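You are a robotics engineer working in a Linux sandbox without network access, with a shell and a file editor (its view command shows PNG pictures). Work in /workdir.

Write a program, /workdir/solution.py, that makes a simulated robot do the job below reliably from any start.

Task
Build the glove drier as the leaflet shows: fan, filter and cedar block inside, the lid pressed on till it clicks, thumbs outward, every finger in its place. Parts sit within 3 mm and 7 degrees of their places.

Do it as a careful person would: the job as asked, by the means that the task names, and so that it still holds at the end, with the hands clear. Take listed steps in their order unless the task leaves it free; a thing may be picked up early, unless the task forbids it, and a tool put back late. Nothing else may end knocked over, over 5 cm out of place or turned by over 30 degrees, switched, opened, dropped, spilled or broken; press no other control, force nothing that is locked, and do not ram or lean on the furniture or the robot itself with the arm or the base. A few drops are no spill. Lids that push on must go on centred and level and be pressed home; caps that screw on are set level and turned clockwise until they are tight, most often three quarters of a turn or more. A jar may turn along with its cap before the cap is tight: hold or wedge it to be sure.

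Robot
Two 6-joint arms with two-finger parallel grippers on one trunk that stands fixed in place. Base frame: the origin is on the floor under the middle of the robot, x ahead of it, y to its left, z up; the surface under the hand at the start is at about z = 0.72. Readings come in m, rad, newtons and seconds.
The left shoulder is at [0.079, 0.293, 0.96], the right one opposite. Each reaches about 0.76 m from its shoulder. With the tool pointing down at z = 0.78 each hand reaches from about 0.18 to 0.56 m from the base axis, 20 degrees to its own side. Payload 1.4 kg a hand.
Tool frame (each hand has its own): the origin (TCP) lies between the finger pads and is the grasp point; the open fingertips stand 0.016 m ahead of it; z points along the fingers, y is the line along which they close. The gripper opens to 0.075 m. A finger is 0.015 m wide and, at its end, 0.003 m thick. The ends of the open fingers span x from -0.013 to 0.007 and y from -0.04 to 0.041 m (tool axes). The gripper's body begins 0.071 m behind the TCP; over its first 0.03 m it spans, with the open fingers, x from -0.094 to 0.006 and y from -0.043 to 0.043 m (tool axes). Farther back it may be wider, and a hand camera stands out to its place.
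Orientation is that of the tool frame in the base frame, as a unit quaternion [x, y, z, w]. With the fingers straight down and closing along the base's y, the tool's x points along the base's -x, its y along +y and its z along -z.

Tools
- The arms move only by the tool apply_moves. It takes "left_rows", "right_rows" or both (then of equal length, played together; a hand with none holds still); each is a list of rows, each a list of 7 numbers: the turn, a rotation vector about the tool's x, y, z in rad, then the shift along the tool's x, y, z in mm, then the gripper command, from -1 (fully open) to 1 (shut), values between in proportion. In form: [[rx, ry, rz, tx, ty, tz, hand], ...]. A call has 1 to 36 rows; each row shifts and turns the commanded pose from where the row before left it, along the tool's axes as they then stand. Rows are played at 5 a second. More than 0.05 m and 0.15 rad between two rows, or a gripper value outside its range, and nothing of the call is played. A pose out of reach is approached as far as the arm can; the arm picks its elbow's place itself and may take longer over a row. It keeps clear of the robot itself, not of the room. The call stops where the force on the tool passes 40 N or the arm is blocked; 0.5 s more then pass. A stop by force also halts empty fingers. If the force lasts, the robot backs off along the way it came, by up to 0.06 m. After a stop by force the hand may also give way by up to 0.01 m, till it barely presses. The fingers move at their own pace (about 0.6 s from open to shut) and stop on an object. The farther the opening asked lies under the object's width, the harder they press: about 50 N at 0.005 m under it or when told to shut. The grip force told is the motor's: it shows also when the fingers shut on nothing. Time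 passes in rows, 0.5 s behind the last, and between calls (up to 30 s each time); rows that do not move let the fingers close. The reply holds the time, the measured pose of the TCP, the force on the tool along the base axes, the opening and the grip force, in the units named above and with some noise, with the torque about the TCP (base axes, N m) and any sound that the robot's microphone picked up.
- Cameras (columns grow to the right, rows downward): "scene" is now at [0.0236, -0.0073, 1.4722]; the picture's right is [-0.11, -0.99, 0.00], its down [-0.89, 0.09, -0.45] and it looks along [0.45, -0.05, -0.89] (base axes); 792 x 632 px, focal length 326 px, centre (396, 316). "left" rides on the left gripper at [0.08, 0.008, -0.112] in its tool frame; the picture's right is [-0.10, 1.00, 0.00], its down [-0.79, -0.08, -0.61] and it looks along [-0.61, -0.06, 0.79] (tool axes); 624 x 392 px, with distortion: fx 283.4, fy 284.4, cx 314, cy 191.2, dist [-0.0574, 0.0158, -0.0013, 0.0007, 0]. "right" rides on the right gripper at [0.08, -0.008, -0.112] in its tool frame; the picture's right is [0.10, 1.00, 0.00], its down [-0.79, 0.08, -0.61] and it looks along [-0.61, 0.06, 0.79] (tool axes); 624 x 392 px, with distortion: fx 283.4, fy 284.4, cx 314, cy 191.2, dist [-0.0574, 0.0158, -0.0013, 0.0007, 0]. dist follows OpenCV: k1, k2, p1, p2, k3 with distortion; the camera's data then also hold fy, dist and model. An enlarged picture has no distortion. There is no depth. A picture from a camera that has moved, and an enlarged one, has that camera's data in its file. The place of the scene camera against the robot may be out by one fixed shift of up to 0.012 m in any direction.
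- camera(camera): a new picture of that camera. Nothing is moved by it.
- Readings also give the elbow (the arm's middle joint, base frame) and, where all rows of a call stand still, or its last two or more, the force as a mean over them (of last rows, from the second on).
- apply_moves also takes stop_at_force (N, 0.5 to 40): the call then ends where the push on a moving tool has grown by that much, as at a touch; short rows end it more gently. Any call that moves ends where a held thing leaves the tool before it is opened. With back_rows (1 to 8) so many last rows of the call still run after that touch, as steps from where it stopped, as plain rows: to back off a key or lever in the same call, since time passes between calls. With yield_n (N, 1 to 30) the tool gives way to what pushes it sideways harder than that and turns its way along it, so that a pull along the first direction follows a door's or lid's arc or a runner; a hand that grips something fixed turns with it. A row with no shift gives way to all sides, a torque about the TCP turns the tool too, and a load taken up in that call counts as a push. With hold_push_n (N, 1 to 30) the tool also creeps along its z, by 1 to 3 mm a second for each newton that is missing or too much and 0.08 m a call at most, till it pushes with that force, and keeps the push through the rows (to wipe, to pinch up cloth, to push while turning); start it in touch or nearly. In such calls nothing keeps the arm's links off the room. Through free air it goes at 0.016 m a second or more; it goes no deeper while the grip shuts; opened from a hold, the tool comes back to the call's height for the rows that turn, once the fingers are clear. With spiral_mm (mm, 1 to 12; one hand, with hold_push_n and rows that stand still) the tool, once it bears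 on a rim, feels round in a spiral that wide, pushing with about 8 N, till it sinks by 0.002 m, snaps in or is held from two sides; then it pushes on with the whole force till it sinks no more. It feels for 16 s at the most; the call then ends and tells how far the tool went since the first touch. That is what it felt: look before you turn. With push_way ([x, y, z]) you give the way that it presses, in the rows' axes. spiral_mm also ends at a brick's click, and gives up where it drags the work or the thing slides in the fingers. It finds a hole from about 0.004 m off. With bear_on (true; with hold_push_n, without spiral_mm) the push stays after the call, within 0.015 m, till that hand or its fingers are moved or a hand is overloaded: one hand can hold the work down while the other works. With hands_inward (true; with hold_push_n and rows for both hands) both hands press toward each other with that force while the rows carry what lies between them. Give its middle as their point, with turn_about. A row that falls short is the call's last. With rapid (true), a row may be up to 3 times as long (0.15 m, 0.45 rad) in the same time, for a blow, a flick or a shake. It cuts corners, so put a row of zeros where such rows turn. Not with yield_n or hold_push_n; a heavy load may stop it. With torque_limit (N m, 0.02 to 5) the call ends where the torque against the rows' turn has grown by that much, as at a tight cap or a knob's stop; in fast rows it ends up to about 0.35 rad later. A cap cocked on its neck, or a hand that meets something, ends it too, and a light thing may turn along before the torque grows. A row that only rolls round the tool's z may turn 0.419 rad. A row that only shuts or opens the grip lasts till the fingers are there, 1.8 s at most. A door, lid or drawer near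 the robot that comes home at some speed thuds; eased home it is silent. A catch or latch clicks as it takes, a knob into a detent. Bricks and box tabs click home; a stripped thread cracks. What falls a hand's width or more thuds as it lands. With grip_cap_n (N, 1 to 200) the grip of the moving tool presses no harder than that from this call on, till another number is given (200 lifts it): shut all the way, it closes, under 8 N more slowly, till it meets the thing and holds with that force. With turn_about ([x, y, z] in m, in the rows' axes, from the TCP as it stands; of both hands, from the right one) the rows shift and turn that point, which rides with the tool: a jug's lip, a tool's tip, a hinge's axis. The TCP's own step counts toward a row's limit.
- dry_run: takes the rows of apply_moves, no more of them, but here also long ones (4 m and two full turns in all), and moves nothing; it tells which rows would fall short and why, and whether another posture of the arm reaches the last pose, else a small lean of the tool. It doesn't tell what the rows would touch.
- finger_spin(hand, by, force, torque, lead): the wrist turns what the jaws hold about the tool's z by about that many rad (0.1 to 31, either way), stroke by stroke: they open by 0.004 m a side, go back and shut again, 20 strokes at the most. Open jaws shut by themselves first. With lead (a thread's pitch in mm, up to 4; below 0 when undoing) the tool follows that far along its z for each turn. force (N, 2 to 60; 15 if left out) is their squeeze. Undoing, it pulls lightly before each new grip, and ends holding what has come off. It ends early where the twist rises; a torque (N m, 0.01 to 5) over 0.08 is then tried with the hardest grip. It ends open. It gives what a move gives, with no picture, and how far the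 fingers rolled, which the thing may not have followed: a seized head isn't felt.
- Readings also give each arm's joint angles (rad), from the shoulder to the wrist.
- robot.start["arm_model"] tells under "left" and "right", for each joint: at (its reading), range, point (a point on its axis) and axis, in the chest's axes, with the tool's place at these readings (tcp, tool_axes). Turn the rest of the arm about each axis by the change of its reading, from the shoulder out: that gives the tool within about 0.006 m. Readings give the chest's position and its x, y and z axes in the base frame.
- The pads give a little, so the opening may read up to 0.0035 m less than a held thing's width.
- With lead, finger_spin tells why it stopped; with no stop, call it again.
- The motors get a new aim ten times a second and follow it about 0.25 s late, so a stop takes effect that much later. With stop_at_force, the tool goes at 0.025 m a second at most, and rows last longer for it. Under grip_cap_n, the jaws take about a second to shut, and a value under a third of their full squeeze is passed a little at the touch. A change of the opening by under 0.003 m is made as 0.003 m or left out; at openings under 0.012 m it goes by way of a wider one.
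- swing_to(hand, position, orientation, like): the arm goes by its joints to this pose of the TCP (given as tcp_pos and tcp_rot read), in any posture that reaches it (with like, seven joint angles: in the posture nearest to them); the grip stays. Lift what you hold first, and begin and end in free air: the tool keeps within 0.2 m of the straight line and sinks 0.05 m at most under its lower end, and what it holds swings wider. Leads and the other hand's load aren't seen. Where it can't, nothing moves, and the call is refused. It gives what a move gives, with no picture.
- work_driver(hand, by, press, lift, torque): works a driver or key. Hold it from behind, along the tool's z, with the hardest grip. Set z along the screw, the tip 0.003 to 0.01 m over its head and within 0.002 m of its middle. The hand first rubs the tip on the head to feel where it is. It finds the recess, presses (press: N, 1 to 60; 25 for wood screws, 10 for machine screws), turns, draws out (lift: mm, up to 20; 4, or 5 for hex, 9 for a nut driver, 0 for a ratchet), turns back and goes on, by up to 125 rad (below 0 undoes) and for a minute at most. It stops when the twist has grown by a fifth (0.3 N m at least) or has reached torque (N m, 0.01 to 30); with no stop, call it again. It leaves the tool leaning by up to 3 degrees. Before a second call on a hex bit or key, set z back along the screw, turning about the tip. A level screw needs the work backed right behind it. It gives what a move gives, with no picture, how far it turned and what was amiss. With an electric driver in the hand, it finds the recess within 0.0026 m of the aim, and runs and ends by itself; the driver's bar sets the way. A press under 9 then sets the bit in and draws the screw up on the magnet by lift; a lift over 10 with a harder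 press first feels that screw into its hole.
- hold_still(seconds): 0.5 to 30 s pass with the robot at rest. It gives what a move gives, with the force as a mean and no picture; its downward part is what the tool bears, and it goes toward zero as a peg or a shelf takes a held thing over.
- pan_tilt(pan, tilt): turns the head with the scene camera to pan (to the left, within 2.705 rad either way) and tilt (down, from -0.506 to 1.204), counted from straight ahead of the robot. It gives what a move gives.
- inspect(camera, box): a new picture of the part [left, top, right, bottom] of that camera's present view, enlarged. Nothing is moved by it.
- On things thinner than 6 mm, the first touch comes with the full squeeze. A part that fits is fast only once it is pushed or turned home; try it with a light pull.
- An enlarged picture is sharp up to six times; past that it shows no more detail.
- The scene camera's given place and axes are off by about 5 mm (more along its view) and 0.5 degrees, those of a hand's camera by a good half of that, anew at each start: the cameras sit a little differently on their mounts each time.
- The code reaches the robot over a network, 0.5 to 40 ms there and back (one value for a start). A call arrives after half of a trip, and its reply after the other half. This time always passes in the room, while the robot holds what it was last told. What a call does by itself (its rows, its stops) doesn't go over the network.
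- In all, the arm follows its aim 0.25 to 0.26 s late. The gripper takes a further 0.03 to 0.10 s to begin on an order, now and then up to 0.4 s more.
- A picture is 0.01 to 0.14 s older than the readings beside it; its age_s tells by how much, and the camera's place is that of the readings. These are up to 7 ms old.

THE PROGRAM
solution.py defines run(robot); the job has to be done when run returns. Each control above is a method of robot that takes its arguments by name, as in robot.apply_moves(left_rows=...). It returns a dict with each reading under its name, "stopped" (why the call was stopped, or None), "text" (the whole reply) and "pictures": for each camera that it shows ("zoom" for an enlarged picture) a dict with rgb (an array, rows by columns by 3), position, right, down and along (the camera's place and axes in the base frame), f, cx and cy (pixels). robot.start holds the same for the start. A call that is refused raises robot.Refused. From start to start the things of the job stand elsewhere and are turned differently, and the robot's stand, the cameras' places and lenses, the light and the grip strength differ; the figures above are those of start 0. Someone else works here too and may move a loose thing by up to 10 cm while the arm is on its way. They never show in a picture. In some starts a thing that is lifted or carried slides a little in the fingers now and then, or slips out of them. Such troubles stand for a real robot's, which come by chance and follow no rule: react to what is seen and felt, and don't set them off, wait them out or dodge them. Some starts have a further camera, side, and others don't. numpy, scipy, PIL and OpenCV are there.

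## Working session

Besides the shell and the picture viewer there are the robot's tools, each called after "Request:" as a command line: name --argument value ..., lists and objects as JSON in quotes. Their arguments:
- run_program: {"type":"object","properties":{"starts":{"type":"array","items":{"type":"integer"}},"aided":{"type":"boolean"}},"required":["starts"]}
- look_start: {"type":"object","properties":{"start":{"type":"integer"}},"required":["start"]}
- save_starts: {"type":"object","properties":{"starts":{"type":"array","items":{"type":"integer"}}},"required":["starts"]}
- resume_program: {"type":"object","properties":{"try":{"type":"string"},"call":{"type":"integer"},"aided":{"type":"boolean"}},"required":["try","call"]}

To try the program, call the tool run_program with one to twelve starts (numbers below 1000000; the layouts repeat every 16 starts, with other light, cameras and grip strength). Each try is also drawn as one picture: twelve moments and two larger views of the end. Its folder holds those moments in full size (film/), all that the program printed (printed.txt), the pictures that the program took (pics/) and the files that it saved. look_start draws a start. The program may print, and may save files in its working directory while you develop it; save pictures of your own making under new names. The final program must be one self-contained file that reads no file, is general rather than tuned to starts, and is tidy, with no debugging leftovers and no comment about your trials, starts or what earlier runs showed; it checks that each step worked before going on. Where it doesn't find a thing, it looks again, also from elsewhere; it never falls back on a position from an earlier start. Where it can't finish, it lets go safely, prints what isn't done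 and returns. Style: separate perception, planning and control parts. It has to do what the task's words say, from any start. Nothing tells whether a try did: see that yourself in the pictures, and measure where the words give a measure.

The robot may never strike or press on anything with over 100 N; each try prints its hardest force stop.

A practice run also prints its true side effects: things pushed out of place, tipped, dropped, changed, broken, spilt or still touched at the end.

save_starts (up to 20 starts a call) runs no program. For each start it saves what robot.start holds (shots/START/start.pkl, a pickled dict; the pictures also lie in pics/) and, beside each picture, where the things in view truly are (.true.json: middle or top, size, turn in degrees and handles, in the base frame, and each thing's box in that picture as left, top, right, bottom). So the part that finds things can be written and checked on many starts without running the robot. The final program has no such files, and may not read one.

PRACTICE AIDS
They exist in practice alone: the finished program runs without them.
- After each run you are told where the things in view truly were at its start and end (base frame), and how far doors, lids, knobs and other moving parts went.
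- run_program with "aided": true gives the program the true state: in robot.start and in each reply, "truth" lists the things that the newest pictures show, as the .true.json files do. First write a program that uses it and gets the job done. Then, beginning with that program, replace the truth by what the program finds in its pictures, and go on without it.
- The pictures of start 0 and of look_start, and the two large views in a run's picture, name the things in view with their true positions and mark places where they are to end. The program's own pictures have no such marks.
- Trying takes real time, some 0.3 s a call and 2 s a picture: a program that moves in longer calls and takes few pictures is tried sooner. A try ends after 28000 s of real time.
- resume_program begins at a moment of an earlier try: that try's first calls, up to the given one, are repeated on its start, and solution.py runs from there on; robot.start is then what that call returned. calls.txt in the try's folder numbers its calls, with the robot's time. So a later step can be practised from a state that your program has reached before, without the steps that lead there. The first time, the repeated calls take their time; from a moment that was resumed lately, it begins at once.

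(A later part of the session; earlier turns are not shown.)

```bash
cd /workdir; cat src/b_models.py src/e1_world.py
```

```text
# ======================================================================================
# Models: the parts, their surroundings and the gripper (sizes in mm)
# ======================================================================================

WHITE, GREY, BLACK = (228, 228, 226), (175, 175, 178), (46, 46, 48)
WOOD, FELT = (192, 164, 117), (75, 99, 80)
MAT_THICKNESS = 9 * MM
OPEN = 75 * MM


def peg(radius, low, high, at=(0, 0)):
    return lathe([(radius, low), (radius, high - 1), (radius - 1, high)], at, 16)


def spigot(x, y, low, high, at=(0, 0)):
    return np.r_[box(x, y, (low, high - 1.2)), box(x - 1.2, y - 1.2, (high - 1.2, high))] + (*at, 0)


def mat_shape():
    solids = [Solid(box((-230.3, 110), 440.3, (-9, -.1)), WOOD), Solid(box((-226.2, 105.8), 436.2, (-1, 0)), FELT)]
    for side in (1, -1):
        solids += [Solid(peg(4, 0, 10, (55, side * y)), WOOD) for y in range(195, 400, 50)]
        solids.append(Solid(spigot(8.6, 14.6, 0, 12.2, (-45, side * 300)), WOOD))
    solids += [Solid(box((-165, -125), (y - 3, y + 3), (0, 8.2)), WOOD) for y in (-362.4, -378)]
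    return Shape(solids, 3 * MM)


def base_shape():
    solids = [Solid(box(51, 136, (0, 8)), WHITE, traced=False), Solid(lathe([(19, 8), (19, 12.2)], sides=32), BLACK),
              Solid(peg(2.6, 12.2, 34.3), (120, 120, 120))]
    for s in (1, -1):
        solids += [Solid(box((s * 50.8, s * 55), 140, (0, 46)), WHITE, .6),
                   Solid(box(55, (s * 135.8, s * 140), (0, 46)), WHITE, .6),
                   Solid(box(18.5, (88 + s * 25.6, 88 + s * 28.5), (8, 16)), WHITE)]
        for t in (1, -1):
            solids += [Solid(box((t * 15.6, t * 18.5), (88 + s * 12.2, 88 + s * 25.6), (8, 16)), WHITE),
                       Solid(box((t * 43, t * 50.8), (-80 + s * 4.3, -80 + s * 8.5), (8, 35.3)), WHITE)]
    return Shape(solids, 2 * MM)


def lid_shape():
    solids = [Solid(box(55, 140, (0, 4)), GREY, .6), Solid(box(50.5, 135.5, (-7, 0)), GREY, traced=False),
              Solid(lathe([(14, 4), (14, 22.4), (12.2, 24.2)], sides=32), WHITE)]
    for y in (72, -72):
        solids += [Solid(spigot(9, 15, 4, 22, (0, y)), (150, 150, 153)),
                   Solid(box(4.9, (y - 10.9, y + 10.9), (21, 22.05)), BLACK, paint=True)]
    return Shape(solids, 2 * MM)


def wrist_shape():
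    return Shape([Solid(box(15, 22, (0, 40.2)), BLACK, 4.7), Solid(spigot(9, 15, 40.2, 58), (66, 66, 68))])


def palm_shape():
    foot = box(14, 21.8, (0, 5.4))
    solids = [Solid(np.r_[foot, box(14, 48, (31, 61))], WHITE, .6),
              Solid(np.r_[foot, box(14, (21.8, 75.2), (29.7, 37))], WHITE, .6),
              Solid(peg(4.4, 37, 54, (0, 64.2)), WHITE)]
    return Shape(solids + [Solid(peg(4.4, 61, 78, (0, y)), WHITE) for y in (-36, -12, 12, 36)])


def filter_shape():
    mesh = [Solid(box(46.9, (s * 3, s * 4.05), (3.6, 26.4)), (205, 205, 208), paint=True) for s in (1, -1)]
    return Shape([Solid(box(50.5, 4, (0, 30)), (45, 125, 200), .5)] + mesh)


def fan_shape():
    return Shape([Solid(lathe([(28, 0), (28, 24)], sides=48), BLACK),
                  Solid(lathe([(22, 23), (22, 24.05)], sides=32), (22, 22, 22), paint=True)])


def tube_shape(radius, height, colour):
    dome = [(radius * np.cos(a), height - radius * (1 - np.sin(a))) for a in np.radians([0, 18, 36, 54, 72, 86])]
    rings = [Solid(lathe([(radius + .05, z - .5), (radius + .05, z + .5)]), (25, 25, 25), paint=True)
             for z in np.arange(25, height - radius, 9)]
    return Shape([Solid(lathe([(radius, 0)] + dome), colour)] + rings)


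def finger_shape(side):
    """A finger in the tool's axes, with its pad at y = 0."""
    def cut(z, back, front, inner, outer):
        return box((back, front), (side * inner, side * outer), (z, z))

    tip, waist, root = cut(15.4, -5.7, 6.5, 0, 2.8), cut(-12, -29, 7.4, .8, 7.1), cut(-54, -62, 8.8, 2.7, 23)
    heel = np.r_[root, cut(-66, -90, 8, 2.7, 24), cut(-49, -90, -62, 2.7, 22), cut(-38, -60, -50, 2.7, 17)]
    return Shape([Solid(np.r_[tip, waist], BLACK), Solid(np.r_[waist, root], BLACK), Solid(heel, BLACK, traced=False)], MM)


def block(x, y, z, colour=BLACK):
    """A box that only hides things or stands in the way."""
    return Shape([Solid(box(x, y, z), colour, traced=False)])


FINGERS = [finger_shape(1), finger_shape(-1)]
GRIPPER = Shape([Solid(points, BLACK, traced=False) for points in (
    box((-94, 8), 45, (-92, -66)), lathe([(31, -170), (31, -92)], (-44, 0), 12), box((-96, -70), 20, (-122, -92)))])
CAMERA_MOUNT = Shape([Solid(np.r_[box((66, 104), 24, (-136, -98)), box((-20, 0), 14, (-135, -110))], BLACK, traced=False)])
CAMERA = Shape([Solid(points, BLACK, traced=False) for points in (
    box(13, 13, (-26, -1)), np.r_[box(6, 5, 5) + (0, 0, -13), box(6, 5, 5) + (0, 83, 51)])])
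LIMBS = {1: block(45, 45, (0, 300)), 2: block((-45, 285), 45, (-20, 105)), 3: block(42, 42, (-110, 30))}
PLATE = Shape([Solid(box((-300, 154), 407, (885, 893)), (70, 70, 70))])
TRUNK = Shape([Solid(box((-300, 157), 412, (865, 897)), BLACK, traced=False),
               Solid(box((-300, 140), 407, (0, 850)), BLACK, traced=False)])


class Grasp:
    """Where the tool stands in a part's axes, how wide the part is there and what speaks against it."""

    def __init__(self, T, width, cost):
        self.T, self.width, self.cost = T, width, cost


FINGERTIP = box((-5.7, 6.5), 0, (15.4, 15.4))


def grasps_across(axis, width, spots, angles, cost=0., down=-Z, bite=None):
    """Grasps that close along `axis` on the spots, coming in at the given angles from the direction `down`.

    With `bite`, the fingers take hold by their very tips, which go only so far past the spot in that direction.
    """
    grasps = []
    for spot, angle, sign in itertools.product(spots, angles, (1, -1)):
        y, z = axis * sign, rot(axis * angle * DEG) @ down
        R, tcp = np.c_[np.cross(y, z), y, z], np.array(spot, float)
        if bite is not None:
            tcp -= z * 10
            tcp += down * (bite - ((tcp - spot + FINGERTIP @ R.T) @ down).max())
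        grasps.append(Grasp(pose(R, tcp * MM), width * MM, cost))
    return grasps


def grasps_on_corners(axis, width, middle, corners, cost, bite):
    """Fingertip grasps from all round the corners of a box's section, which are given from its middle."""
    return [grasp for corner in corners
            for grasp in grasps_across(axis, width, [np.add(middle, corner)], leans(55, 5), cost, -unit(np.sign(corner)), bite)]


def leans(most, step=7.5):
    return np.arange(-most, most + 1, step)


class Kind:
    """A sort of part.

    `order` turns about its z leave it as it was. It can rest with any of `ups` pointing upward.
    Its `makeshifts` are further grasps for when it is lying down or hard to get at.
    Over the last `sinks` mm it is guided into its seat, where it is pushed with the first of the `forces` that will do.
    """

    def __init__(self, name, shape, hue, order, ups, grasps=(), makeshifts=(), sinks=0, forces=(5, 10), squeeze=200):
        self.name, self.shape, self.hue, self.ups = name, shape, hue, ups
        self.grasps, self.all_grasps = grasps, [*grasps, *makeshifts]
        self.sinks, self.forces, self.push, self.squeeze = sinks * MM, forces, forces[0], squeeze
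        self.round, self.large = order > 4, shape.reach > .1
        self.symmetries = np.array([turn(Z, 2 * np.pi * k / order) for k in range(order)])
        self.dark_spots = [Shape([Solid(solid.corners / MM, BLACK, traced=False)])
                           for solid in shape.solids if hue == "white" and solid.colour.max() < 90]

    def off_rest(self, up):
        """The angle between a direction in the part's axes and the nearest that is upward when it rests."""
        if self.round:
            up = np.array([norm(up[:2]), 0, up[2]])
        return min(angle_between(up, sign * rest) for rest in self.ups for sign in (1, -1))

    def resting(self, up, yaw, place):
        """The pose with `up` upward, in which the part's middle is over `place` and it rests at that height."""
        R = rot(Z * yaw) @ aligning(up, Z)
        low = (self.shape.corners @ R.T)[:, 2].min()
        return pose(R, np.r_[place[:2] - (R @ self.shape.centre)[:2], place[2] - low])


def tube_kind(name, radius, height, hue, colour):
    grasps = [grasp for depth, cost in ((radius + 10, 0), (radius + 5, .4))
              for grasp in grasps_across(Y, 2 * radius, [(0, 0, height - depth)], np.arange(0, 91, 7.5), cost)]
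    lying = grasps_across(Y, 2 * radius, [(0, 0, height - radius - 9)], leans(60), .5, -X, radius - 2)
    lying += grasps_across(Y, 2 * radius, [(0, 0, height / 2), (0, 0, 12)], leans(60, 15), 1.5, -X, radius - 2)
    return Kind(name, tube_shape(radius, height, colour), hue, 24, [Z, X], grasps, lying, 17, (0, 2, 6))


BASE = Kind("base", base_shape(), "white", 1, [Z])
CEDAR = Kind("cedar block", Shape([Solid(box(15, 25, (0, 24)), (180, 88, 55), 1.2)]), "rust", 2, [Z, X, Y],
             grasps_across(X, 30, [(0, 0, 20)], leans(67.5)) + grasps_across(Y, 50, [(0, 0, 25.5)], leans(67.5), .3),
             grasps_across(X, 30, [(0, 0, 24)], leans(60), 2, bite=10) + grasps_across(Y, 50, [(0, 0, 24)], leans(60), 2, bite=9)
             + grasps_on_corners(X, 30, 12 * Z, [(0, 25, 12), (0, 25, -12)], 3, 15)
             + grasps_on_corners(Y, 50, 12 * Z, [(15, 0, 12), (15, 0, -12)], 3, 15)
             + grasps_on_corners(Z, 24, 12 * Z, [(15, 25, 0), (15, -25, 0)], 3, 15),
             8)
FILTER = Kind("filter", filter_shape(), "blue", 2, [Z, Y, X],
              grasps_across(Y, 8, [(0, 0, 26)], leans(60)),
              grasps_across(Y, 8, [(22, 0, 30), (40, 0, 30)], leans(60), 4, bite=14)
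              + grasps_across(Y, 8, [(50, 0, 15)], leans(45, 15), 4, -X, 20)
              + grasps_across(Z, 30, [(x, 0, 15) for x in (-30, 0, 30)], leans(52.5), 2, -Y, 2.8),
              38)
FAN = Kind("fan", fan_shape(), "black", 24, [Z, X],
           grasps_across(Y, 56, [(0, 0, 20)], np.arange(0, 68, 7.5)),
           grasps_across(Y, 56, [(0, 0, 24)], np.arange(0, 61, 5), 1.5, bite=10)
           + grasps_across(Y, 56, [(0, 0, 12)], leans(30, 15), 2, -X, 7)
           + grasps_across(Z, 24, [(28, 0, 12)], leans(45, 15), 2, -X, 14),
           22, squeeze=25)
LID = Kind("lid", lid_shape(), "white", 2, [Z],
           [grasp for k in range(12) for grasp in grasps_across(rot(Z * k * 15 * DEG) @ Y, 28, [(0, 0, 22.5)], leans(30))],
           (), 6, (30,))
WRIST_TUBE = Kind("wrist tube", wrist_shape(), "black", 2, [Z, X, Y],
                  grasps_across(X, 30, [(0, 0, 32)], leans(67.5)) + grasps_across(Y, 44, [(0, 0, 32)], leans(67.5), .1),
                  grasps_across(X, 18, [(0, 0, 58)], leans(60), 2, bite=13)
                  + grasps_across(Y, 30, [(0, 0, 58)], leans(60), 2, bite=13)
                  + grasps_across(Y, 44, [(0, 0, 26)], leans(60, 15), 1, -X, 7)
                  + grasps_across(X, 30, [(0, 0, 26)], leans(60, 15), 1, -Y, 5),
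                  18, (8, 16, 27))
PALM = Kind("palm", palm_shape(), "white", 1, [Z, X, -X],
            grasps_across(X, 28, [(0, 0, 53)], leans(67.5)),
            grasps_across(X, 28, [(0, -30, 61), (0, 30, 61)], leans(60), 3, bite=20)
            + grasps_across(Y, 32.8, [(0, 0, 78)], leans(45), 2, bite=13)
            + [grasp for up in (X, -X)
               for grasp in grasps_across(Y, 32.8, [(0, 0, 71)], leans(60), 2, -up, 8)
               + grasps_across(Y, 32.8, [(0, 0, 75)], leans(45, 5), 4, -up, 4.5)
               + grasps_across(Z, 61, [30.5 * Z + 14 * up], leans(45), 3, -up, 10.5)],
            18, (8, 16, 27))
THUMB = tube_kind("thumb", 9, 48, "rust", (235, 120, 40))
LITTLE = tube_kind("little finger", 7.5, 50, "yellow", (232, 200, 50))
MEDIUM = tube_kind("medium finger", 8, 64, "teal", (35, 160, 160))
LONG = tube_kind("long finger", 8, 75, "purple", (125, 70, 175))


class Part(Frame):
    """A thing of some kind. One found in pictures has a `merit` from 0 to 1, the height of the `floor` that it
    was taken to stand level on, if any, and as `rivals` other poses that the pictures suggest."""

    def __init__(self, kind, T):
        super().__init__(T, None, kind.shape, kind.name)
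        self.kind, self.doubtful = kind, False
        self.merit, self.floor, self.rivals = 0., None, []

    def skin(self):
        return carry(self.T, self.shape.skin(max(3 * MM, self.shape.reach / 15)))

    def turned_over(self, axis):
        """The pose after half a turn about one of its own axes through its middle."""
        return self.T @ shift(*self.shape.centre) @ turn(axis, np.pi) @ shift(*-self.shape.centre)

    def keep_spin(self, before):
        """Take back a round part's turn about its own axis since it stood at `before`: no picture tells it."""
        if self.kind.round:
            self.local = pose(aligning(before[:3, 2], self.local[:3, 2]) @ before[:3, :3], self.local[:3, 3])


class Seat:
    """A place in the drier for one part of a kind, given in the axes of the part that holds it."""

    def __init__(self, name, kind, holder=None, at=(0, 0, 0), yaw=0):
        self.name, self.kind, self.holder = name, kind, holder
        self.local = pose(rot(Z * yaw), np.array(at) * MM)
        self.part, self.presses, self.clicked = None, 0, False

    @property
    def T(self):
        return (self.holder.part or self.holder).T @ self.local

    @property
    def base(self):
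        return self.holder.base if self.holder else self.part

    def symmetry_of(self, part):
        """The turn of the seat that brings it nearest to how a part stands."""
        return max(self.kind.symmetries, key=lambda S: np.trace(inv(self.T @ S) @ part.T))

    def misfit(self, part):
        """How far a part is beside the seat, how far above it, and by what angle it is off."""
        D = inv(self.T @ self.symmetry_of(part)) @ part.T
        return norm(D[:2, 3]), D[2, 3], angle_between(D[:3, 2], Z) if self.kind.round else norm(rotvec(D[:3, :3]))

    def guides(self, part):
        """Whether a part is far enough in to need no more than a push."""
        aside, gap, angle = self.misfit(part)
        return part.kind is self.kind and aside < 2.5 * MM and angle < 5 * DEG and -3 * MM < gap < self.kind.sinks * .6


def leaflet_steps():
    """The base's seat, and the other seats in the leaflet's order; a hand's fingers go in shortest first."""
    base = Seat("base", BASE)
    lid = Seat("lid", LID, base, (0, 0, 47))
    steps = [Seat("cedar block", CEDAR, base, (0, 88, 8)), Seat("filter", FILTER, base, (0, -80, 8)),
             Seat("fan", FAN, base, (0, 0, 12.2)), lid]
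    wrists = {"left": Seat("left wrist tube", WRIST_TUBE, lid, (0, 72, 4)),
              "right": Seat("right wrist tube", WRIST_TUBE, lid, (0, -72, 4), np.pi)}
    palms = {side: Seat(f"{side} palm", PALM, wrist, (0, 0, 40.2)) for side, wrist in wrists.items()}
    fingers = [("thumb", THUMB, 64.2, 38.5), ("little finger", LITTLE, -36, 61.6), ("ring finger", MEDIUM, -12, 61.6),
               ("index finger", MEDIUM, 36, 61.6), ("middle finger", LONG, 12, 61.6)]
    steps += [*wrists.values(), *palms.values()]
    steps += [Seat(f"{side} {name}", kind, palm, (0, y, z)) for side, palm in palms.items() for name, kind, y, z in fingers]
    return base, steps
# ======================================================================================
# Perception: what is known of the table
# ======================================================================================

def corners_of(*bodies):
    return np.vstack([carry(body.T, body.shape.corners) for body in bodies])


class World:
    """Everything on and round the table, in the robot's base frame."""

    def __init__(self):
        self.mat = Frame(shift(.45, 0, .729), None, mat_shape(), "mat")
        self.table = Frame(None, self.mat, block((-272, 600), 596, (-40, -9), WOOD), "table")
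        self.plate = Frame(None, None, PLATE, "the robot's plate")
        self.walls = [Frame(None, self.mat, block((-700, 700), (side * 598, side * 700), (-9, 900), GREY), "wall")
                      for side in (1, -1)]
        self.trunk = Frame(None, None, TRUNK, "the robot's trunk")
        self.clutter, self.parts = [], []

    def bodies(self):
        """What is known well enough to be drawn."""
        return [self.mat, self.table, self.plate] + self.walls + self.parts

    def in_the_way(self, but=None):
        return [body for body in self.bodies() + self.clutter + [self.trunk] if body is not but]

    def all_of(self, kind):
        return [part for part in self.parts if part.kind is kind]

    def ground(self, points):
        """The height of the mat or the table under points."""
        local = carry(inv(self.mat.T), points)[..., :2]
        on_mat = ((local > self.mat.shape.low[:2]) & (local < self.mat.shape.high[:2])).all(-1)
        return self.mat.T[2, 3] - np.where(on_mat, 0, MAT_THICKNESS)

    def floors(self, kind, point):
        """The heights at which a part may rest about a point: on the table, the mat, the base's floor or the lid."""
        floors = np.unique(self.ground(point + box(7 * MM, 7 * MM, 0)))
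        for large, top in () if kind.large else ((BASE, 8 * MM), (LID, 4 * MM)):
            for support in self.all_of(large):
                if (np.abs(carry(inv(support.T), point)[:2]) < support.shape.high[:2] - 4 * MM).all():
                    floors = np.maximum(floors[-1:], support.T[2, 3] + top)
        return floors

    def put_down(self, part, eye, floor=None):
        """Slide a part along the line of sight from `eye` till it rests on a floor, or else on what is nearest under it."""
        way, height = (part.middle - eye) / (part.middle - eye)[2], part.middle[2]
        part.T = moved(part.T, way * ((floor or self.mat.T[2, 3]) - corners_of(part)[:, 2].min()))
        if floor is None:
            corners, rises = corners_of(part), np.arange(0, .2, 1.5 * MM)
            part.T = moved(part.T, way * (self.ground(corners - way * MAT_THICKNESS / 2) - corners[:, 2]).max())
            line = part.middle + np.outer(rises, way)
            near = [other for other in self.parts
                    if other is not part and norm(line - other.middle).min() < other.shape.reach + part.shape.reach]
            if near:
                free = Obstacles(near).gaps(part.skin() + (line - part.middle)[:, None], -1.5 * MM, MM) > 0
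                landings = np.flatnonzero(free & ~np.r_[False, free[:-1]])
                part.T = moved(part.T, way * rises[min(landings, key=lambda k: abs(line[k, 2] - height), default=0)])

    def let_tip(self, part):
        """Turn a part about its middle as its weight would, where it lies over the mat's edge."""
        middle = part.middle
        skin = carry(part.T, part.shape.skin(2 * MM)) - middle

        def height(R):
            points = skin @ R.T
            return (self.ground(points + middle) - points[:, 2]).max()

        best = np.eye(3)
        for step in np.array([12, 8, 8, 4, 4, 4, 2, 2, 1]) * DEG:
            turns = [rot(rot(Z * bearing) @ X * step) @ best for bearing in np.arange(0, 360, 22.5) * DEG]
            best = min([best] + turns, key=lambda R: round(height(R) / (.1 * MM)))
        part.T = pose(best @ part.T[:3, :3], np.r_[middle[:2], height(best)] + best @ (part.T[:3, 3] - middle))

    def lies_flat(self, part):
        height = np.abs(corners_of(part)[:, 2].min() - self.floors(part.kind, part.middle)).min()
        return part.kind.off_rest(part.T[2, :3]) < 1.5 * DEG and height < 1.5 * MM

    def _gaps(self, part, points):
        """How far the points are from the mat, the table and the parts other than this one."""
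        near = [body for body in [self.mat, self.table] + self.parts
                if body is not part and norm(body.middle - part.middle) < body.shape.reach + part.shape.reach]
        return np.min([body.shape.distance(carry(inv(body.T), points)) for body in near], 0)

    def has_room(self, part):
        """Whether the place of a part isn't taken by something else."""
        return (self._gaps(part, (part.skin() + part.middle) / 2) < 0).mean() < .35

    def can_stay(self, part):
        """Whether a part would stay as it is posed: clear of the others, with its weight over what it touches."""
        skin = part.skin()
        gaps, sunk = self._gaps(part, skin), self.ground(skin[:, None] + box(2.5 * MM, 2.5 * MM, 0)).min(1) - skin[:, 2]
        if (gaps < -3 * MM).mean() > .03 or sunk.max() > 4 * MM:
            return False
        gaps = np.min([gaps] + [body.shape.distance(carry(inv(body.T), skin)) for body in self.clutter], 0)
        feet = skin[gaps < 2.5 * MM, :2].astype(np.float32)
        return len(feet) > 2 and cv2.pointPolygonTest(cv2.convexHull(feet), tuple(part.middle[:2]), True) > -3 * MM

    def loose_prior(self, part, place=3 * MM, angle=4 * DEG):
        if self.lies_flat(part):
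            return Prior(part, (place, place, .3 * MM), (.3 * DEG, .3 * DEG, angle))
        return Prior(part, (place, place, 1.5 * MM), angle)

    def table_spots(self):
        """Points a little above the table, or above the drier where that stands, all over where parts may be."""
        spots = carry(self.mat.T, grid((.24, .03), (.57, .03), 0, 0, 0, 0)[:, :3] + (-.02, 0, 0))
        spots[:, 2] = [self.floors(THUMB, spot)[-1] + 10 * MM for spot in spots]
        return spots[Obstacles(self.clutter + [self.trunk]).gaps(spots[:, None], 0., .01) > 0]

    def in_work_area(self, point):
        x, y, _ = carry(inv(self.mat.T), point)
        return -.31 < x < .24 and abs(y) < .6


class Head:
    """The scene camera."""

    POSES = [(0., 1.05), (0., 1.15), (.1, .98), (-.1, 1.1)]

    def __init__(self, robot):
        self.robot, self.frame, self.whole = robot, None, None

    def turn(self, pan, tilt):
        self.robot.pan_tilt(pan=pan, tilt=tilt)
        picture = self.robot.camera(camera="scene")["pictures"]["scene"]
        self.frame = Frame(View.mount(picture))
        self.whole = View.of(picture, self.frame)

    def _enlarged(self, box):
        return View.of(self.robot.inspect(camera="scene", box=[int(v) for v in box])["pictures"]["zoom"], self.frame)

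    def picture(self, points):
        """An enlarged picture that holds the points, with a frame of its own."""
        view = self._enlarged(self.whole.box_round(points, 8, 6))
        view.frame = self.frame.copy()
        return view

    def mosaic(self, zoom=3):
        """Enlarged pictures of all that the arms can reach, joined into one view."""
        pixels = self.whole.project(box((.12, .92), .66, (.72, .72)))
        tile, low, high = self.whole.size // zoom, pixels.min(0), pixels.max(0)
        counts = np.minimum(np.ceil((high - low) / tile), zoom).astype(int)
        first = np.clip((low + high - counts * tile) // 2, 0, self.whole.size - counts * tile)
        views = [self._enlarged([*(first + tile * at), *(first + tile * at + tile)]) for at in np.ndindex(*counts)]
        offsets = [np.round(views[0].centre - view.centre).astype(int) for view in views]
        image = np.zeros((*(offsets[-1] + views[-1].size)[::-1], 3), np.uint8)
        for (left, top), view in zip(offsets, views):
            image[top:top + view.size[1], left:left + view.size[0]] = view.image
        return View(image, views[0].f, views[0].centre, self.frame)


def locate_mat(world, view):
    """Find the mat by its green felt, and correct the scene camera's place by it and by the robot's plate."""
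    small = view.shrunk(3)
    red, green, blue = cv2.split(cv2.GaussianBlur(small.image.astype(np.float32), (0, 0), 1))
    felt = (1.76 * green > red + blue + 2) & (green > np.maximum(red, blue))
    felt = cv2.morphologyEx(felt.astype(np.uint8), cv2.MORPH_OPEN, np.ones((5, 5)))
    _, labels, stats, _ = cv2.connectedComponentsWithStats(felt)
    areas = np.r_[0, stats[1:, cv2.CC_STAT_AREA]]
    points = small.at_height(np.argwhere(areas[labels] > .25 * areas.max())[:, ::-1], world.mat.T[2, 3])[:, :2]
    if len(points) < 500:
        raise Trouble("the mat isn't in view")
    (_, right), (far, left) = np.percentile(points, (3, 97), axis=0)
    world.mat.T = shift(far - 96 * MM, (right + left) / 2, world.mat.T[2, 3])
    mat, camera = Prior(world.mat, (.02, .04, 0), (0, 0, 2 * DEG)), Prior(view.frame, 8 * MM, .5 * DEG)
    on_mat = [(small, [world.mat], world.bodies())]
    search(on_mat, mat, grid((.024, .002), (.06, .002), 0, 0, 0, (.03, .005)), 1.5)
    fit(on_mat, [mat, camera], (4, 3, 2))
    against_table = corners_of(world.table)[:, 0].min() < corners_of(world.plate)[:, 0].max() + 20 * MM
    traced = [world.mat] + [world.plate] * int(against_table)
    fit([(small, traced, world.bodies())], [mat, camera], (9, 9, 5, 3), 500)
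    fit([(view, traced, world.bodies())], [mat, camera], (5, 3, 2, 1.3), 500)
    if Outline(view, [world.mat], world.bodies()).agreement()[0][0] < .5:
        raise Trouble("the mat's edges aren't where its felt is")
```

```bash
cd /workdir; cat src/e3_looks.py | sed -n 1,94p; grep -n "^def \|^class \|    def " src/a_geometry.py src/d_fitting.py src/c_kinematics.py | cut -d: -f3- | tr -s ' ' | tr '\n' ';'
```

```text
# ======================================================================================
# Perception: looking through a hand's camera
# ======================================================================================

def locate_eye(arm, views):
    """Find where the camera sits on the gripper, from views of the fingers with their openings."""
    sights = []
    for view, width in views:
        fingers = [Frame(shift(0, side * width / 2, 0), arm.tool, shape) for side, shape in zip((1, -1), FINGERS)]
        sights.append((view, fingers, fingers + [arm.body]))
    prior = Prior(arm.eye, 3 * MM, .004, arm.tool.T[:3, :3])
    search(sights, prior, grid((7 * MM, .7 * MM), (7 * MM, .7 * MM), (6 * MM, 1.5 * MM), 0, 0, 0), 1.5)
    fit(sights, [prior], (5, 3, 2, 1.5))


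def in_hand_prior(arm, loose=1.):
    """The held part can slide along the pads and turn between them more easily than it can do anything else."""
    place, angle = np.array([1.5 * loose, min(.7 * loose, 1), 1.5 * loose]), np.array([min(loose, 2), 2.5 * loose, min(loose, 2)])
    return Prior(arm.held, place * MM, angle * DEG, arm.tool.T[:3, :3], inv(arm.held.local)[:3, 3])


def seated_prior(seat):
    """The base may slide, and what is built on it may rock a little in its seat."""
    if seat.holder is None:
        return Prior(seat.part, (MM, MM, .1 * MM), (.02 * DEG, .02 * DEG, .4 * DEG))
    prior = Prior(seat.part, .4 * MM, (.1 if seat.kind.large else 1) * DEG, pivot=np.zeros(3))
    prior.mean = seat.local @ prior.handle
    return prior


def drier_priors(seat):
    """For the part in a seat and those under it."""
    return [seated_prior(seat)] + (drier_priors(seat.holder) if seat.holder else [])


def refind_load(arm, sights, others):
    """Search for the held part in the fingers, where it may have slid, unless it is about where it was."""
    part, best, chosen, usual = arm.held, 0, None, None
    sights, before = [(view, [part], scene) for view, _, scene in sights], part.local
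    for reach, swing in ((0, 0), (12 * MM, 12 * DEG), (24 * MM, 48 * DEG)):
        part.local = before
        prior = in_hand_prior(arm, max(reach / (2 * MM), 1))
        if reach:
            search(sights[::2], prior, grid((reach, 1.5 * MM), 0, (reach, 1.5 * MM), 0, (swing, 3 * DEG), 0), 2.5)
        fit(sights, [prior], (6, 4, 2.5, 1.5), 120)
        part.keep_spin(before)
        found, sought = support(sights)
        usual = usual or max(sought, 1)
        merit = found / max(sought, .8 * usual) - (.05 + 4 * reach if reach else 0)
        pinched = part.shape.distance(carry(inv(part.local), box(3 * MM, 0, (-5 * MM, 12 * MM)))).min() < 3 * MM
        if chosen is None or merit > best and pinched and others.gaps(carry(arm.tool.T, arm.load())[None], 0., 0.)[0] > -3 * MM:
            best, chosen = merit, part.local if reach else before
        if best > (.7 if reach else .85):
            break
    part.local = chosen


def look(world, arm, focus=None, priors=(), head=None):
    """Fit the tool's pose, and the frames of the priors, to new pictures, and teach the arm's calibration.

    The points of `focus` are also seen enlarged, by the hand's camera and by the `head`. Gives, for
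    each body, the share of its edges that were found and their number.
    """
    free, wide = [prior.frame for prior in priors], arm.picture()
    scene = world.bodies() + arm.hand()
    traced = [world.mat] + [part for part in world.parts if not part.doubtful or part in free]
    sights, priors = [(wide, traced, scene)], list(priors)
    if focus is not None:
        sights.append((arm.picture(focus), traced, scene))
    if head:
        sights.append((head.picture(focus), traced, scene + arm.limbs))
        priors.append(Prior(sights[-1][0].frame, .8 * MM, .02 * DEG))
    if arm.held in free:
        refind_load(arm, sights, Obstacles(world.in_the_way(but=arm.held)))
        priors[free.index(arm.held)].mean = arm.held.local @ priors[free.index(arm.held)].handle
    spins = {part: part.local for part in free if part in world.parts}
    tool = Prior.from_covariance(arm.tool, arm.model.covariance())
    doubt = tool.sigma[3:].max() + tool.sigma[:3].max() / .25
    if doubt > .02:
        reach, eye = min(2.5 * doubt, .16), Prior(arm.tool, .01, doubt, arm.eye.T[:3, :3], arm.eye.local[:3, 3])
        search([(wide, [body for body in traced if body is not arm.held], scene)], eye,
               grid(0, 0, 0, (reach, .012), (reach, .012), (reach * .7, .03)), 3.)
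        fit(sights[:1], [tool], (6, 6, 5), 100)
    fit(sights[:1], [tool, *priors], (5, 3), 100)
    covariance = fit(sights, [tool, *priors], (5, 3, 2, 1.3), 160)
    for part, before in spins.items():
        part.keep_spin(before)
    found = np.array([Outline(*sight, 160).agreement(1.3 * np.sqrt(sight[0].f / wide.f)) for sight in sights[:2]])
    counts = found[..., 1].sum(0)
    shares = found.prod(-1).sum(0) / np.maximum(counts, 1)
    if shares @ counts > .5 * counts.sum():
        arm.model.learn(arm.tool.T, covariance[:6, :6])
    arm.tool.T = arm.model.pose(arm.q)
    return dict(zip(traced, zip(shares, counts)))
class Trouble(Exception):;def note(*what):;def norm(v):;def unit(v):;def rot(vector):;def rotvec(R):;def pose(R=None, p=(0, 0, 0)):;def shift(x, y, z):;def turn(axis, angle):;def inv(T):;def rigid(T):;def carry(T, points):;def moved(T, by):;def twisted(T, x):;def twist(A, B):;def blend(A, B, t):;def angle_between(a, b):;def aligning(a, b):;def yaw_of(T):;def hull_faces(points):;class Solid:; def __init__(self, points, colour, radius=0., traced=True, paint=False):;def box(x, y, z):;def lathe(profile, at=(0, 0), sides=24):;def slab(outline, x):;class Shape:; def __init__(self, solids, step=1.5 * MM):; def _sample_edges(self, step):; def depths(self, points):; def distance(self, points):; def cast(self, origin, ways, skip):; def skin(self, spacing):;class Frame:; def __init__(self, local=None, parent=None, shape=None, name=""):; def T(self):; def T(self, T):; def middle(self):; def hang_from(self, parent):; def hangs_from(self, other):; def copy(self):;class View:; def __init__(self, image, f, centre, frame):; def mount(picture):; def of(cls, picture, frame):; def project(self, points):; def rays(self, pixels):; def at_height(self, pixels, z):; def shows(self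, pixels, margin=3):; def box_round(self, points, margin, most_zoom):; def shrunk(self, k):; def cropped(self, points, margin):; def paint(self, mask, shape, T, value=1):; def colours(self, pixels, blur=.8):;def cut_at_depth(points, depth):;def shaded(colours, normals):;def surest_change(inner, behind):;def cast_rays(origin, ways, scene, own=None, own_solid=None):;class Outline:; def __init__(self, view, bodies, scene, most=260):; def _thinned(indices, most):; def _edges_of(self, index, body, origin, most):; def __len__(self):; def world(self):; def response(self, pixels, span, blur):; def match(self, spread):; def agreement(self, within=1.5):; def support(self):; def scores(self, pixels, blur):;def support(sights):;class Prior:; def __init__(self, frame, place, angle, axes=None, pivot=None):; def from_covariance(cls, frame, covariance):; def offset(self):; def step(self, x):;def edge_jacobian(outline, world, priors):;def normal_equations(outline, rows, weight):;def fit(sights, priors, spreads=(6, 3.5, 2, 1.3), most=260):;def search(sights, prior, trials, blur=2.):;def grid(*ranges):;def turns(axis, angles):;def link_frames(q, side):;def tool_pose(q, side):;def joint_angles(T, side):;def joint_room(q):;def jacobian(q, side):;def gravity_torques(q, side):;class Calibration:; def __init__(self, side, q):; def _mount(self):; def _tool(self):; def _bend(self, q):; def frames(self, q):; def pose(self, q):; def readings(self, T):; def advance(self, q):; def _slope(self):; def covariance(self):; def learn(self, T, covariance):;
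```

```bash
cd /workdir; cat dev/inject.py; sed -n 1,200p dev/shim.py | cut -c1-220; cat dev/p3.py; cat dev/ed.py
```

```text
# dev only: let parts go on the way to their seats, and skip seats that fail
from shim import *
def arm(p,first,robot):
    rng=np.random.default_rng(int(abs(robot.start['left_tcp_pos'][0]*1e4+robot.start['right_tcp_pos'][1]*1e6))); done=set(); on=[0]
    Builder.MOST_SETBACKS=5
    @wrap(Fitting,'approach')
    def _(old,s):
        k=[x.name for x in leaflet_steps()[1]].index(s.seat.name)
        on[0]=s.seat.name not in done and k>=first and rng.random()<p; done.add(s.seat.name); old(s)
    @wrap(Arm,'follow')
    def _(old,s,path,free=True):
        if not (on[0] and s.held): return old(s,path,free)
        on[0]=0; d=norm((s.model.pose(path)[:,:3,3]-s.model.pose(path[-1])[:3,3])[:,:2]); k=int(np.argmax(d<=max(rng.uniform(-.02,.11),1e-5)))
        old(s,path[:max(k+1,3)],free); log('  DROP',s.held.name,'rel',r1(s.held.middle-CUR[0].seat.base.T[:3,3]))
        s.set_grip(min(s.width+.01,OPEN)); s.set_grip(0); raise Trouble('injected drop')
    @wrap(Workplace,'_likeliest_spot')
    def _(old,s): return old(s) if len(s.looks)<10 else None
    @wrap(Builder,'carry_on')
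    def _(old,s):
        while True:
            try: return old(s)
            except Trouble as t:
                seat=s.left_to_do()[0]; log('!! SKIP',seat.name,t); s.free_hands()
                under=lambda x:x is seat or x.holder is not None and under(x.holder)
                s.steps=[x for x in s.steps if not under(x)]
                for k in s.place.missing(): s.place.kinds.remove(k)
# dev harness: logging, overlay pictures, checkpoints
import sys; sys.path.insert(0,'/workdir/dev')
import dv,os,traceback
from dv import *
LOG=open('log.txt','a',buffering=1) if '/runs/' in os.getcwd() else sys.stdout; RB=[None]
def log(*a): print(*a,file=LOG)
def clock(): return RB[0].last.get('clock',0)
def note2(*a): log(f'!! t={clock():.0f}',*a)
dv.note=note2
TK={'glove drier lid':LID,'glove drier base':BASE,'fan wheel':FAN,'air filter':FILTER,'cedar block':CEDAR,'wrist tube':WRIST_TUBE,'drier palm':PALM,'little finger tube':LITTLE,'medium finger tube':MEDIUM,'long finger tub
ORIG={}; PICS=[]; N=[0]; CUR=[None]
def wrap(owner,name):
    def deco(f):
        old=getattr(owner,name); ORIG.setdefault((owner,name),old); setattr(owner,name,lambda *a,**k:f(old,*a,**k))
    return deco
def r1(v,k=1000): return '['+' '.join(f'{x*k:.1f}' for x in np.atleast_1d(v))+']'
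@wrap(Arm,'picture')
def _(old,*a): v=old(*a); PICS.append(v); return v
@wrap(Head,'picture')
def _(old,*a): v=old(*a); PICS.append(v); return v
def vs_truth(p):
    tru=RB[0].last.get('truth'); c=[t for t in tru or [] if TK.get(t['name']) is getattr(p,'kind',0)]
    if not c: return ''
    t=min(c,key=lambda t:norm(t['centre']-p.middle))
    return f"e-t{r1(p.middle-t['centre'])} y{t.get('yaw')} t{t.get('tilt',0)}" if norm(t['centre']-p.middle)<.05 else ''
def state():
    f=CUR[0]
    if f is None or f.arm.held is not f.part: return ''
    D=inv(f.T)@f.part.T@inv(f.visit.symmetry); return f"p{r1(D[:3,3])} r{r1(rotvec(D[:3,:3]),1/DEG)}"
@wrap(dv,'look')
def _(old,world,arm,focus=None,priors=(),head=None):
    PICS.clear(); T0=arm.tool.T; p=priors[0].frame if priors else None; L0=p and p.local
    os.makedirs('lk',exist_ok=True); c0=sum(bool(l[2].get('pictures')) for l in RB[0].log); dump((world,arm,focus,priors,head,CUR[0] and CUR[0].part is p and getattr(CUR[0],'seat',None)),RB[0],f'lk/{N[0]+1:03d}.pkl',ligh
    r=old(world,arm,focus,priors,head); N[0]+=1
    pickle.dump(([(c0+k,v.f,v.centre) for k,v in enumerate(PICS)],RB[0].last.get('truth'),sys._getframe(2).f_code.co_qualname,sys._getframe(3).f_code.co_qualname),open(f'lk/{N[0]:03d}.pkl','ab'))
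    os.makedirs('ov',exist_ok=True); tr=[world.mat]+world.parts
    ims=[draw(v,tr,world.bodies()+arm.hand()+arm.limbs,most=160) for v in PICS]; show(sheet([cv2.resize(i,None,fx=388/i.shape[0],fy=388/i.shape[0],interpolation=cv2.INTER_AREA) for i in ims],3),f'ov/{N[0]:03d}.jpg')
    a=np.array(list(r.values())); d=twist(T0,arm.tool.T)
    log(f'   [{N[0]}] tool {norm(d[:3])*1e3:.1f}/{norm(d[3:])/DEG:.1f} ag {a[:,0]@a[:,1]/a[:,1].sum():.2f}',*([f'{r[p][0]:.2f}/{r[p][1]:.0f} d {norm(twist(L0,p.local)[:3])*1e3:.1f}/{norm(twist(L0,p.local)[3:])/DEG:.1f}',
    return r
@wrap(Placing,'approach')
def _(old,s): CUR[0]=s; return old(s)
@wrap(Arm,'push')
def _(old,s,way,force,rows,**k):
    before=state(); n=len(RB[0].log); r=old(s,way,force,rows,**k); rep=RB[0].log[n][2]
    log('  ','spiral' if k else 'push',force,before,'->',state(),rep[s.name+'_wrist_force'],s.heard,(rep['stopped'] or '')[:50] if k and 'sank' not in (rep['stopped'] or '') else ''); return r
@wrap(Builder,'choose')
def _(old,s,seat):
    t=time.process_time(); part,leg=old(s,seat); g=leg[0].grasp.T
    log(f'== {seat.name} t={clock():.0f} {part.name}@{r1(part.middle)} {leg[0].arm.name} z{r1(g[:3,2],1)} y{r1(g[:3,1],1)}','' if leg[1] is None else 'STOP'+r1(leg[1][:3,3])+r1(leg[1][2,:3],1),f'cpu {time.process_time()-
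@wrap(Fitting,'check')
def _(old,s):
    T=s.seat.T
    try: old(s)
    finally: log('   seated',r1(np.array(s.seat.misfit(s.part))*[1,1,1e-3/DEG]*(2 if s.seat.part else 1)))
@wrap(Workplace,'_look_closer')
def _(old,s,spot,seats,instead):
    if clock()>LIMIT[0]: raise Done()
    known=list(s.world.parts); r=old(s,spot,seats,instead); new=[p for p in s.world.parts if p not in known]
    log('  closer',r1(spot),*[p.name for p in instead],'->',*[f'{p.name}{"?"*int(p.doubtful)} {p.merit:.2f} {r1(p.middle)} tilt {np.arccos(p.T[2,2])/DEG:.0f} {vs_truth(p)}' for p in new])
    show(draw(r.view,s.world.parts,s.world.bodies(),most=160),f'ov/{N[0]:03d}c.jpg'); return r
@wrap(Survey,'confirms')
def _(old,s,part,earlier):
    r=old(s,part,earlier); ra,se=s.rate(part)
    if not r or (ra<.5 and se>.3): log('  confirms',part.name,r,round(ra,2),round(se,2))
    return r
@wrap(Builder,'take_stock')
def _(old,s):
    CUR[0]=None; k=len(s.steps)-len(s.left_to_do())
    if k!=getattr(s,'ck',-1): s.ck=k; checkpoint(s,RB[0],k)
    if k>=STOP[0] or clock()>LIMIT[0]: raise Done()
    try: old(s)
    finally:
        o=s.place.overview; px=o.view.project(carry(s.world.mat.T,box((-.3,.26),.62,(0,0)))); lo=np.maximum(px.min(0),0).astype(int); hi=px.max(0).astype(int)
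        show(draw(o.view,s.world.parts,s.world.bodies(),gamma=1,most=100)[lo[1]:hi[1],lo[0]:hi[0]],f'ov/{N[0]:03d}s.jpg')
@wrap(Builder,'free_hands')
def _(old,s):
    TROUBLES[0]-=1
    if TROUBLES[0]<0: raise Done()
    old(s)
LIMIT=[9e9]; STOP=[99]; TROUBLES=[99]
class Done(Exception): pass
@wrap(Workplace,'_find')
def _(old,s,survey,seats,**k):
    if KEEP[0] and s.missing(): os.makedirs('ov',exist_ok=True); dump((survey,s.missing(),seats,k,RB[0].last.get('truth')),RB[0],f'ov/{N[0]:03d}{"c" if survey.witness else "s"}.pkl')
    known=list(s.world.parts); miss=s.missing(); old(s,survey,seats,**k)
    if miss and not survey.witness:
        b=s.world.all_of(BASE)[0]; tru=RB[0].last.get('truth') or []; tb=[t for t in tru if TK.get(t['name']) is BASE]; off=(b.middle-tb[0]['centre'])*[1,1,0] if tb else 0
        for t in tru:
            if TK.get(t['name']) in miss and not any(p.kind is TK[t['name']] and norm(p.middle-t['centre']-off)<.012 for p in known): log('  TRUE',t['name'],r1(t['centre']+off),'rel',r1(t['centre']+off-b.T[:3,3]),'tilt',
        log('  over',*[f'{p.name} {p.merit:.2f} {r1(p.middle)} tilt {np.arccos(p.T[2,2])/DEG:.0f}' for p in s.world.parts if p not in known])
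KEEP=[0]
def checkpoint(b,rb,tag):
    dump((b,rb.first,rb.offset+len(rb.log)-1),rb,f'ck_{tag}.pkl')
    print(tag,rb.offset+len(rb.log)-1,file=open('ck.txt','a'))
def dump(x,rb,name,light=False):
    class P(pickle.Pickler):
        def persistent_id(s,o):
            if o is rb: return 'robot'
            if isinstance(o,View): o._blurred={}
            if isinstance(o,Survey): o._maps={}
            if light and (isinstance(o,np.ndarray) and o.dtype==np.uint8 and o.ndim==3 or isinstance(o,(Survey,Workplace))): return 'robot'
            if light and isinstance(o,Shape): o._skins={} if o.reach>.3 else o._skins
            if isinstance(o,(Kind,Shape)):
                for k,v in vars(dv).items():
                    if v is o: return 'g:'+k
                    if isinstance(v,Kind) and v.shape is o: return 's:'+k
    with open(name,'wb') as f: P(f).dump(x)
def load(path,rb=None):
    class U(pickle.Unpickler):
        def persistent_load(s,p): return rb if p=='robot' else getattr(dv,p[2:]) if p[0]=='g' else getattr(dv,p[2:]).shape
    f=open(path,'rb'); x=U(f).load(); REST[0]=f; return x
REST=[None]
Survey.change=None; Survey.stood=[]; Survey._maps={}; Part.merit=0; Part.floor=None; Part.rivals=[]; Workplace.complete=None
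def restore(rb,path):
    b,first,call=load(path,rb)
    for x in b.steps: x.__dict__.setdefault('presses',0); x.__dict__.setdefault('clicked',False)
    for x in b.arms: x.heard=''
    b.__dict__.setdefault('errands',6)
    if rb: rb.start=rb.first=first; rb.offset=call
    return b
def main(robot,resume=None,stop=99,troubles=99,then=None,limit=2400,keep=0,drops=0,first=0):
    if drops: import inject; inject.arm(drops,first,robot)
    LIMIT[0]=limit; KEEP[0]=keep
    rb=RB[0]=B.Rec(robot); rb.first=robot.start; rb.offset=0; STOP[0]=stop; TROUBLES[0]=troubles; t=time.time()
    try:
        if resume:
            b=restore(rb,'/workdir/runs/'+resume); os.makedirs('ov',exist_ok=True)
            then(b) if then else b.carry_on()
        else: dv.run(rb)
    except Done: pass
    except Exception: log(traceback.format_exc()); print(traceback.format_exc()[-500:])
    log(f'END t={clock():.0f} real {time.time()-t:.0f} cpu {time.process_time():.0f}',{k:(n,round(x)) for k,(n,x) in B.TIMES.items()}); rb.save()
JL=[None]
def jlog(*a):
    if LOG is not sys.stdout:
        JL[0]=JL[0] or open('joints.txt','a',buffering=1); print(*a,file=JL[0])
def ri(v,k=1000): return ' '.join(f'{x*k:4.0f}' for x in v)
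@wrap(Arm,'nudge')
def _(old,s,step):
    q=s.q; old(s,step); jlog(f'{clock():.0f} step',ri(step),'|lead',ri(s.aim-q-s.bias),'|went',ri(s.q-q))
@wrap(Arm,'settle')
def _(old,s,tool,point,*a,**k):
    m=lambda:ri(carry(s.tool.T,point)-carry(tool,point))+f' {norm(twist(tool,s.tool.T)[3:])/DEG:.1f}'
    m0=m(); n=len(RB[0].log); r=old(s,tool,point,*a,**k); jlog(f'{clock():.0f} SETTLE {s.name[0]} {int(r)} n {len(RB[0].log)-n} q2 {s.q[2]:.2f} from',m0,'to',m(),'fr',ri(s.friction(s.q)),'bias',ri(s.bias)); return r
@wrap(Arm,'bear')
def _(old,s,*a):
    old(s,*a); log('   bear',state(),s.reply[s.name+'_wrist_force'],s.reply[s.name+'_moment'],s.reply.get('heard') or '')
# why can't a part be taken?  p3.py layout x y (mm)
import sys; sys.path.insert(0,'/workdir/dev')
from p2 import *
from collections import Counter
def why(b,x,y,alone=True):
    w=b.world; part=min(w.parts,key=lambda p:norm(p.middle[:2]-(x/1e3,y/1e3)))
    if alone: w.parts=[p for p in w.parts if p is part or p.kind.large]
    old=Station._roughly_clear; Station._roughly_clear=lambda s,p:s.tools[...,2,2]<-.3
    pl=Planner(w,part,b.arms,part.kind.all_grasps); st=pl.start(); Station._roughly_clear=old
    print(part.name,r1(part.middle),'X',r1(part.T[:3,0],1),'Z',r1(part.T[:3,2],1),'finite',np.isfinite(st.costs).sum((1,2)),'of',st.costs[0].size)
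    obs={f'{o.name}':Obstacles([o]) for i,o in enumerate(w.in_the_way(but=part))}; rows=[]
    for a,s,g in np.argwhere(np.isfinite(st.costs)):
        arm=b.arms[a]; q=arm.model.readings(np.array([backed_off(st.tools[s,g],1,h) for h in (0,.025)])); op=pl.grasps[g].width+.005
        if pl.obstacles.arm_gaps(arm,q,op,.0).min()<-.012: continue
        gaps={n:o.arm_gaps(arm,q,op,.02).min() for n,o in obs.items()}; gaps['self']=st.itself.arm_gaps(arm,q[:1],op+.008,.02).min()+.001; n=min(gaps,key=gaps.get)
        rows.append((gaps[n],n,st.costs[a,s,g],a,g,st.tools[s,g],q[0],s%9))
    print(Counter(r[1] if r[0]<0 else 'free' for r in rows))
    for r in sorted(rows,key=lambda r:-r[0])[:8:2]+sorted([r for r in rows if r[7]==0],key=lambda r:-r[0])[:4:2]: print(f'  {r[0]*1e3:.1f}',r[1],f'{r[2]:.1f}',r[3],r[4],'skew',r[7],'z',r1(r[5][:3,2],1),'p',r1(r[5][:3,3]),r1(r[6],1))
if __name__=='__main__':
    a=sys.argv[1:]
    for k in range(0,len(a),3): why(snap(int(a[k])),float(a[k+1]),float(a[k+2]))
import glob
def path(f): return f if '/' in f else glob.glob(f'/workdir/src/{f}_*.py')[0]
def sub(f,a,b,n=1):
    f=path(f); s=open(f).read(); assert a in s,(f,a); open(f,'w').write(s.replace(a,b,n))
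def between(f,a,b,new):
    "replace from marker a up to (not including) marker b"
    f=path(f); s=open(f).read(); i=s.index(a); j=s.index(b,i) if b else len(s); open(f,'w').write(s[:i]+new+s[j:])
```

```bash
cd /workdir; cat dev/slips.py; ls runs | tail -40 | tr '\n' ' '; grep -h "left the tool\|left the fingers\|slipp\|leaves" runs/03[0-2]_*/log.txt runs/029_*/log.txt | cut -c1-200
```

```text
# true motion of parts in the fingers between held looks: slips.py glob
import sys; sys.path.insert(0,'/workdir/dev')
from lk import *
for d in sorted(glob.glob('/workdir/runs/'+sys.argv[1])):
    prev=None; out=[]
    for l in looks(d.split('/')[-1]):
        t=l.held and l.true(l.part); b=l.world.all_of(BASE)[0]; tb=l.true(b)
        if not (t and tb): prev=None; continue
        p=carry(inv(l.arm.tool.T),t['centre']+(b.middle-tb['centre'])*[1,1,0])
        if prev and norm((p-prev[0])[::2])>.003: out.append(f"{l.tag[-3:]} {l.part.name[:5]} {l.c2.split('.')[-1][:5]} {r1(p-prev[0])} t{prev[1]}>{t['tilt']};")
        prev=p,t['tilt']
    print(d[-11:],*out)
025_start0 026_start1 026_start2 027_start1 027_start2 027_start3 027_start4 028_start33 028_start35 028_start37 028_start38 028_start39 028_start40 028_start41 028_start42 028_start43 028_start44 028_start45 028_start47 029_start46 029_start48 029_start51 029_start60 030_start48 031_start54 031_start56 031_start62 031_start64 032_start65 032_start66 032_start67 032_start68 032_start69 032_start71 032_start73 032_start74 033_start75 033_start76 033_start77 033_start79 !! t=104 cedar block: the right arm was stopped: stopped in row 7 (right hand): the held thing left the tool; the commanded pose is now the measured one
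!! t=273 lid: the right arm was stopped: stopped in row 6 (right hand): the held thing left the tool; the commanded pose is now the measured one
!! t=824 right palm: the right arm was stopped: stopped in row 8 (right hand): the held thing left the tool; the commanded pose is now the measured one
!! t=180 cedar block: the right arm was stopped: stopped in row 18 (right hand): the held thing left the tool; the commanded pose is now the measured one
!! t=165 cedar block: the left arm was stopped: stopped in row 24 (left hand): the held thing left the tool; the commanded pose is now the measured one
!! t=494 lid: the right arm was stopped: stopped in row 13 (right hand): the held thing left the tool; the commanded pose is now the measured one
!! t=1244 right ring finger: the left arm was stopped: stopped in row 9 (left hand): the held thing left the tool; the commanded pose is now the measured one
!! t=1497 right index finger: the left arm was stopped: stopped in row 1 (left hand): the held thing left the tool; the commanded pose is now the measured one
!! t=967 right palm: the left arm was stopped: stopped in row 24 (left hand): the held thing left the tool; the commanded pose is now the measured one
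```

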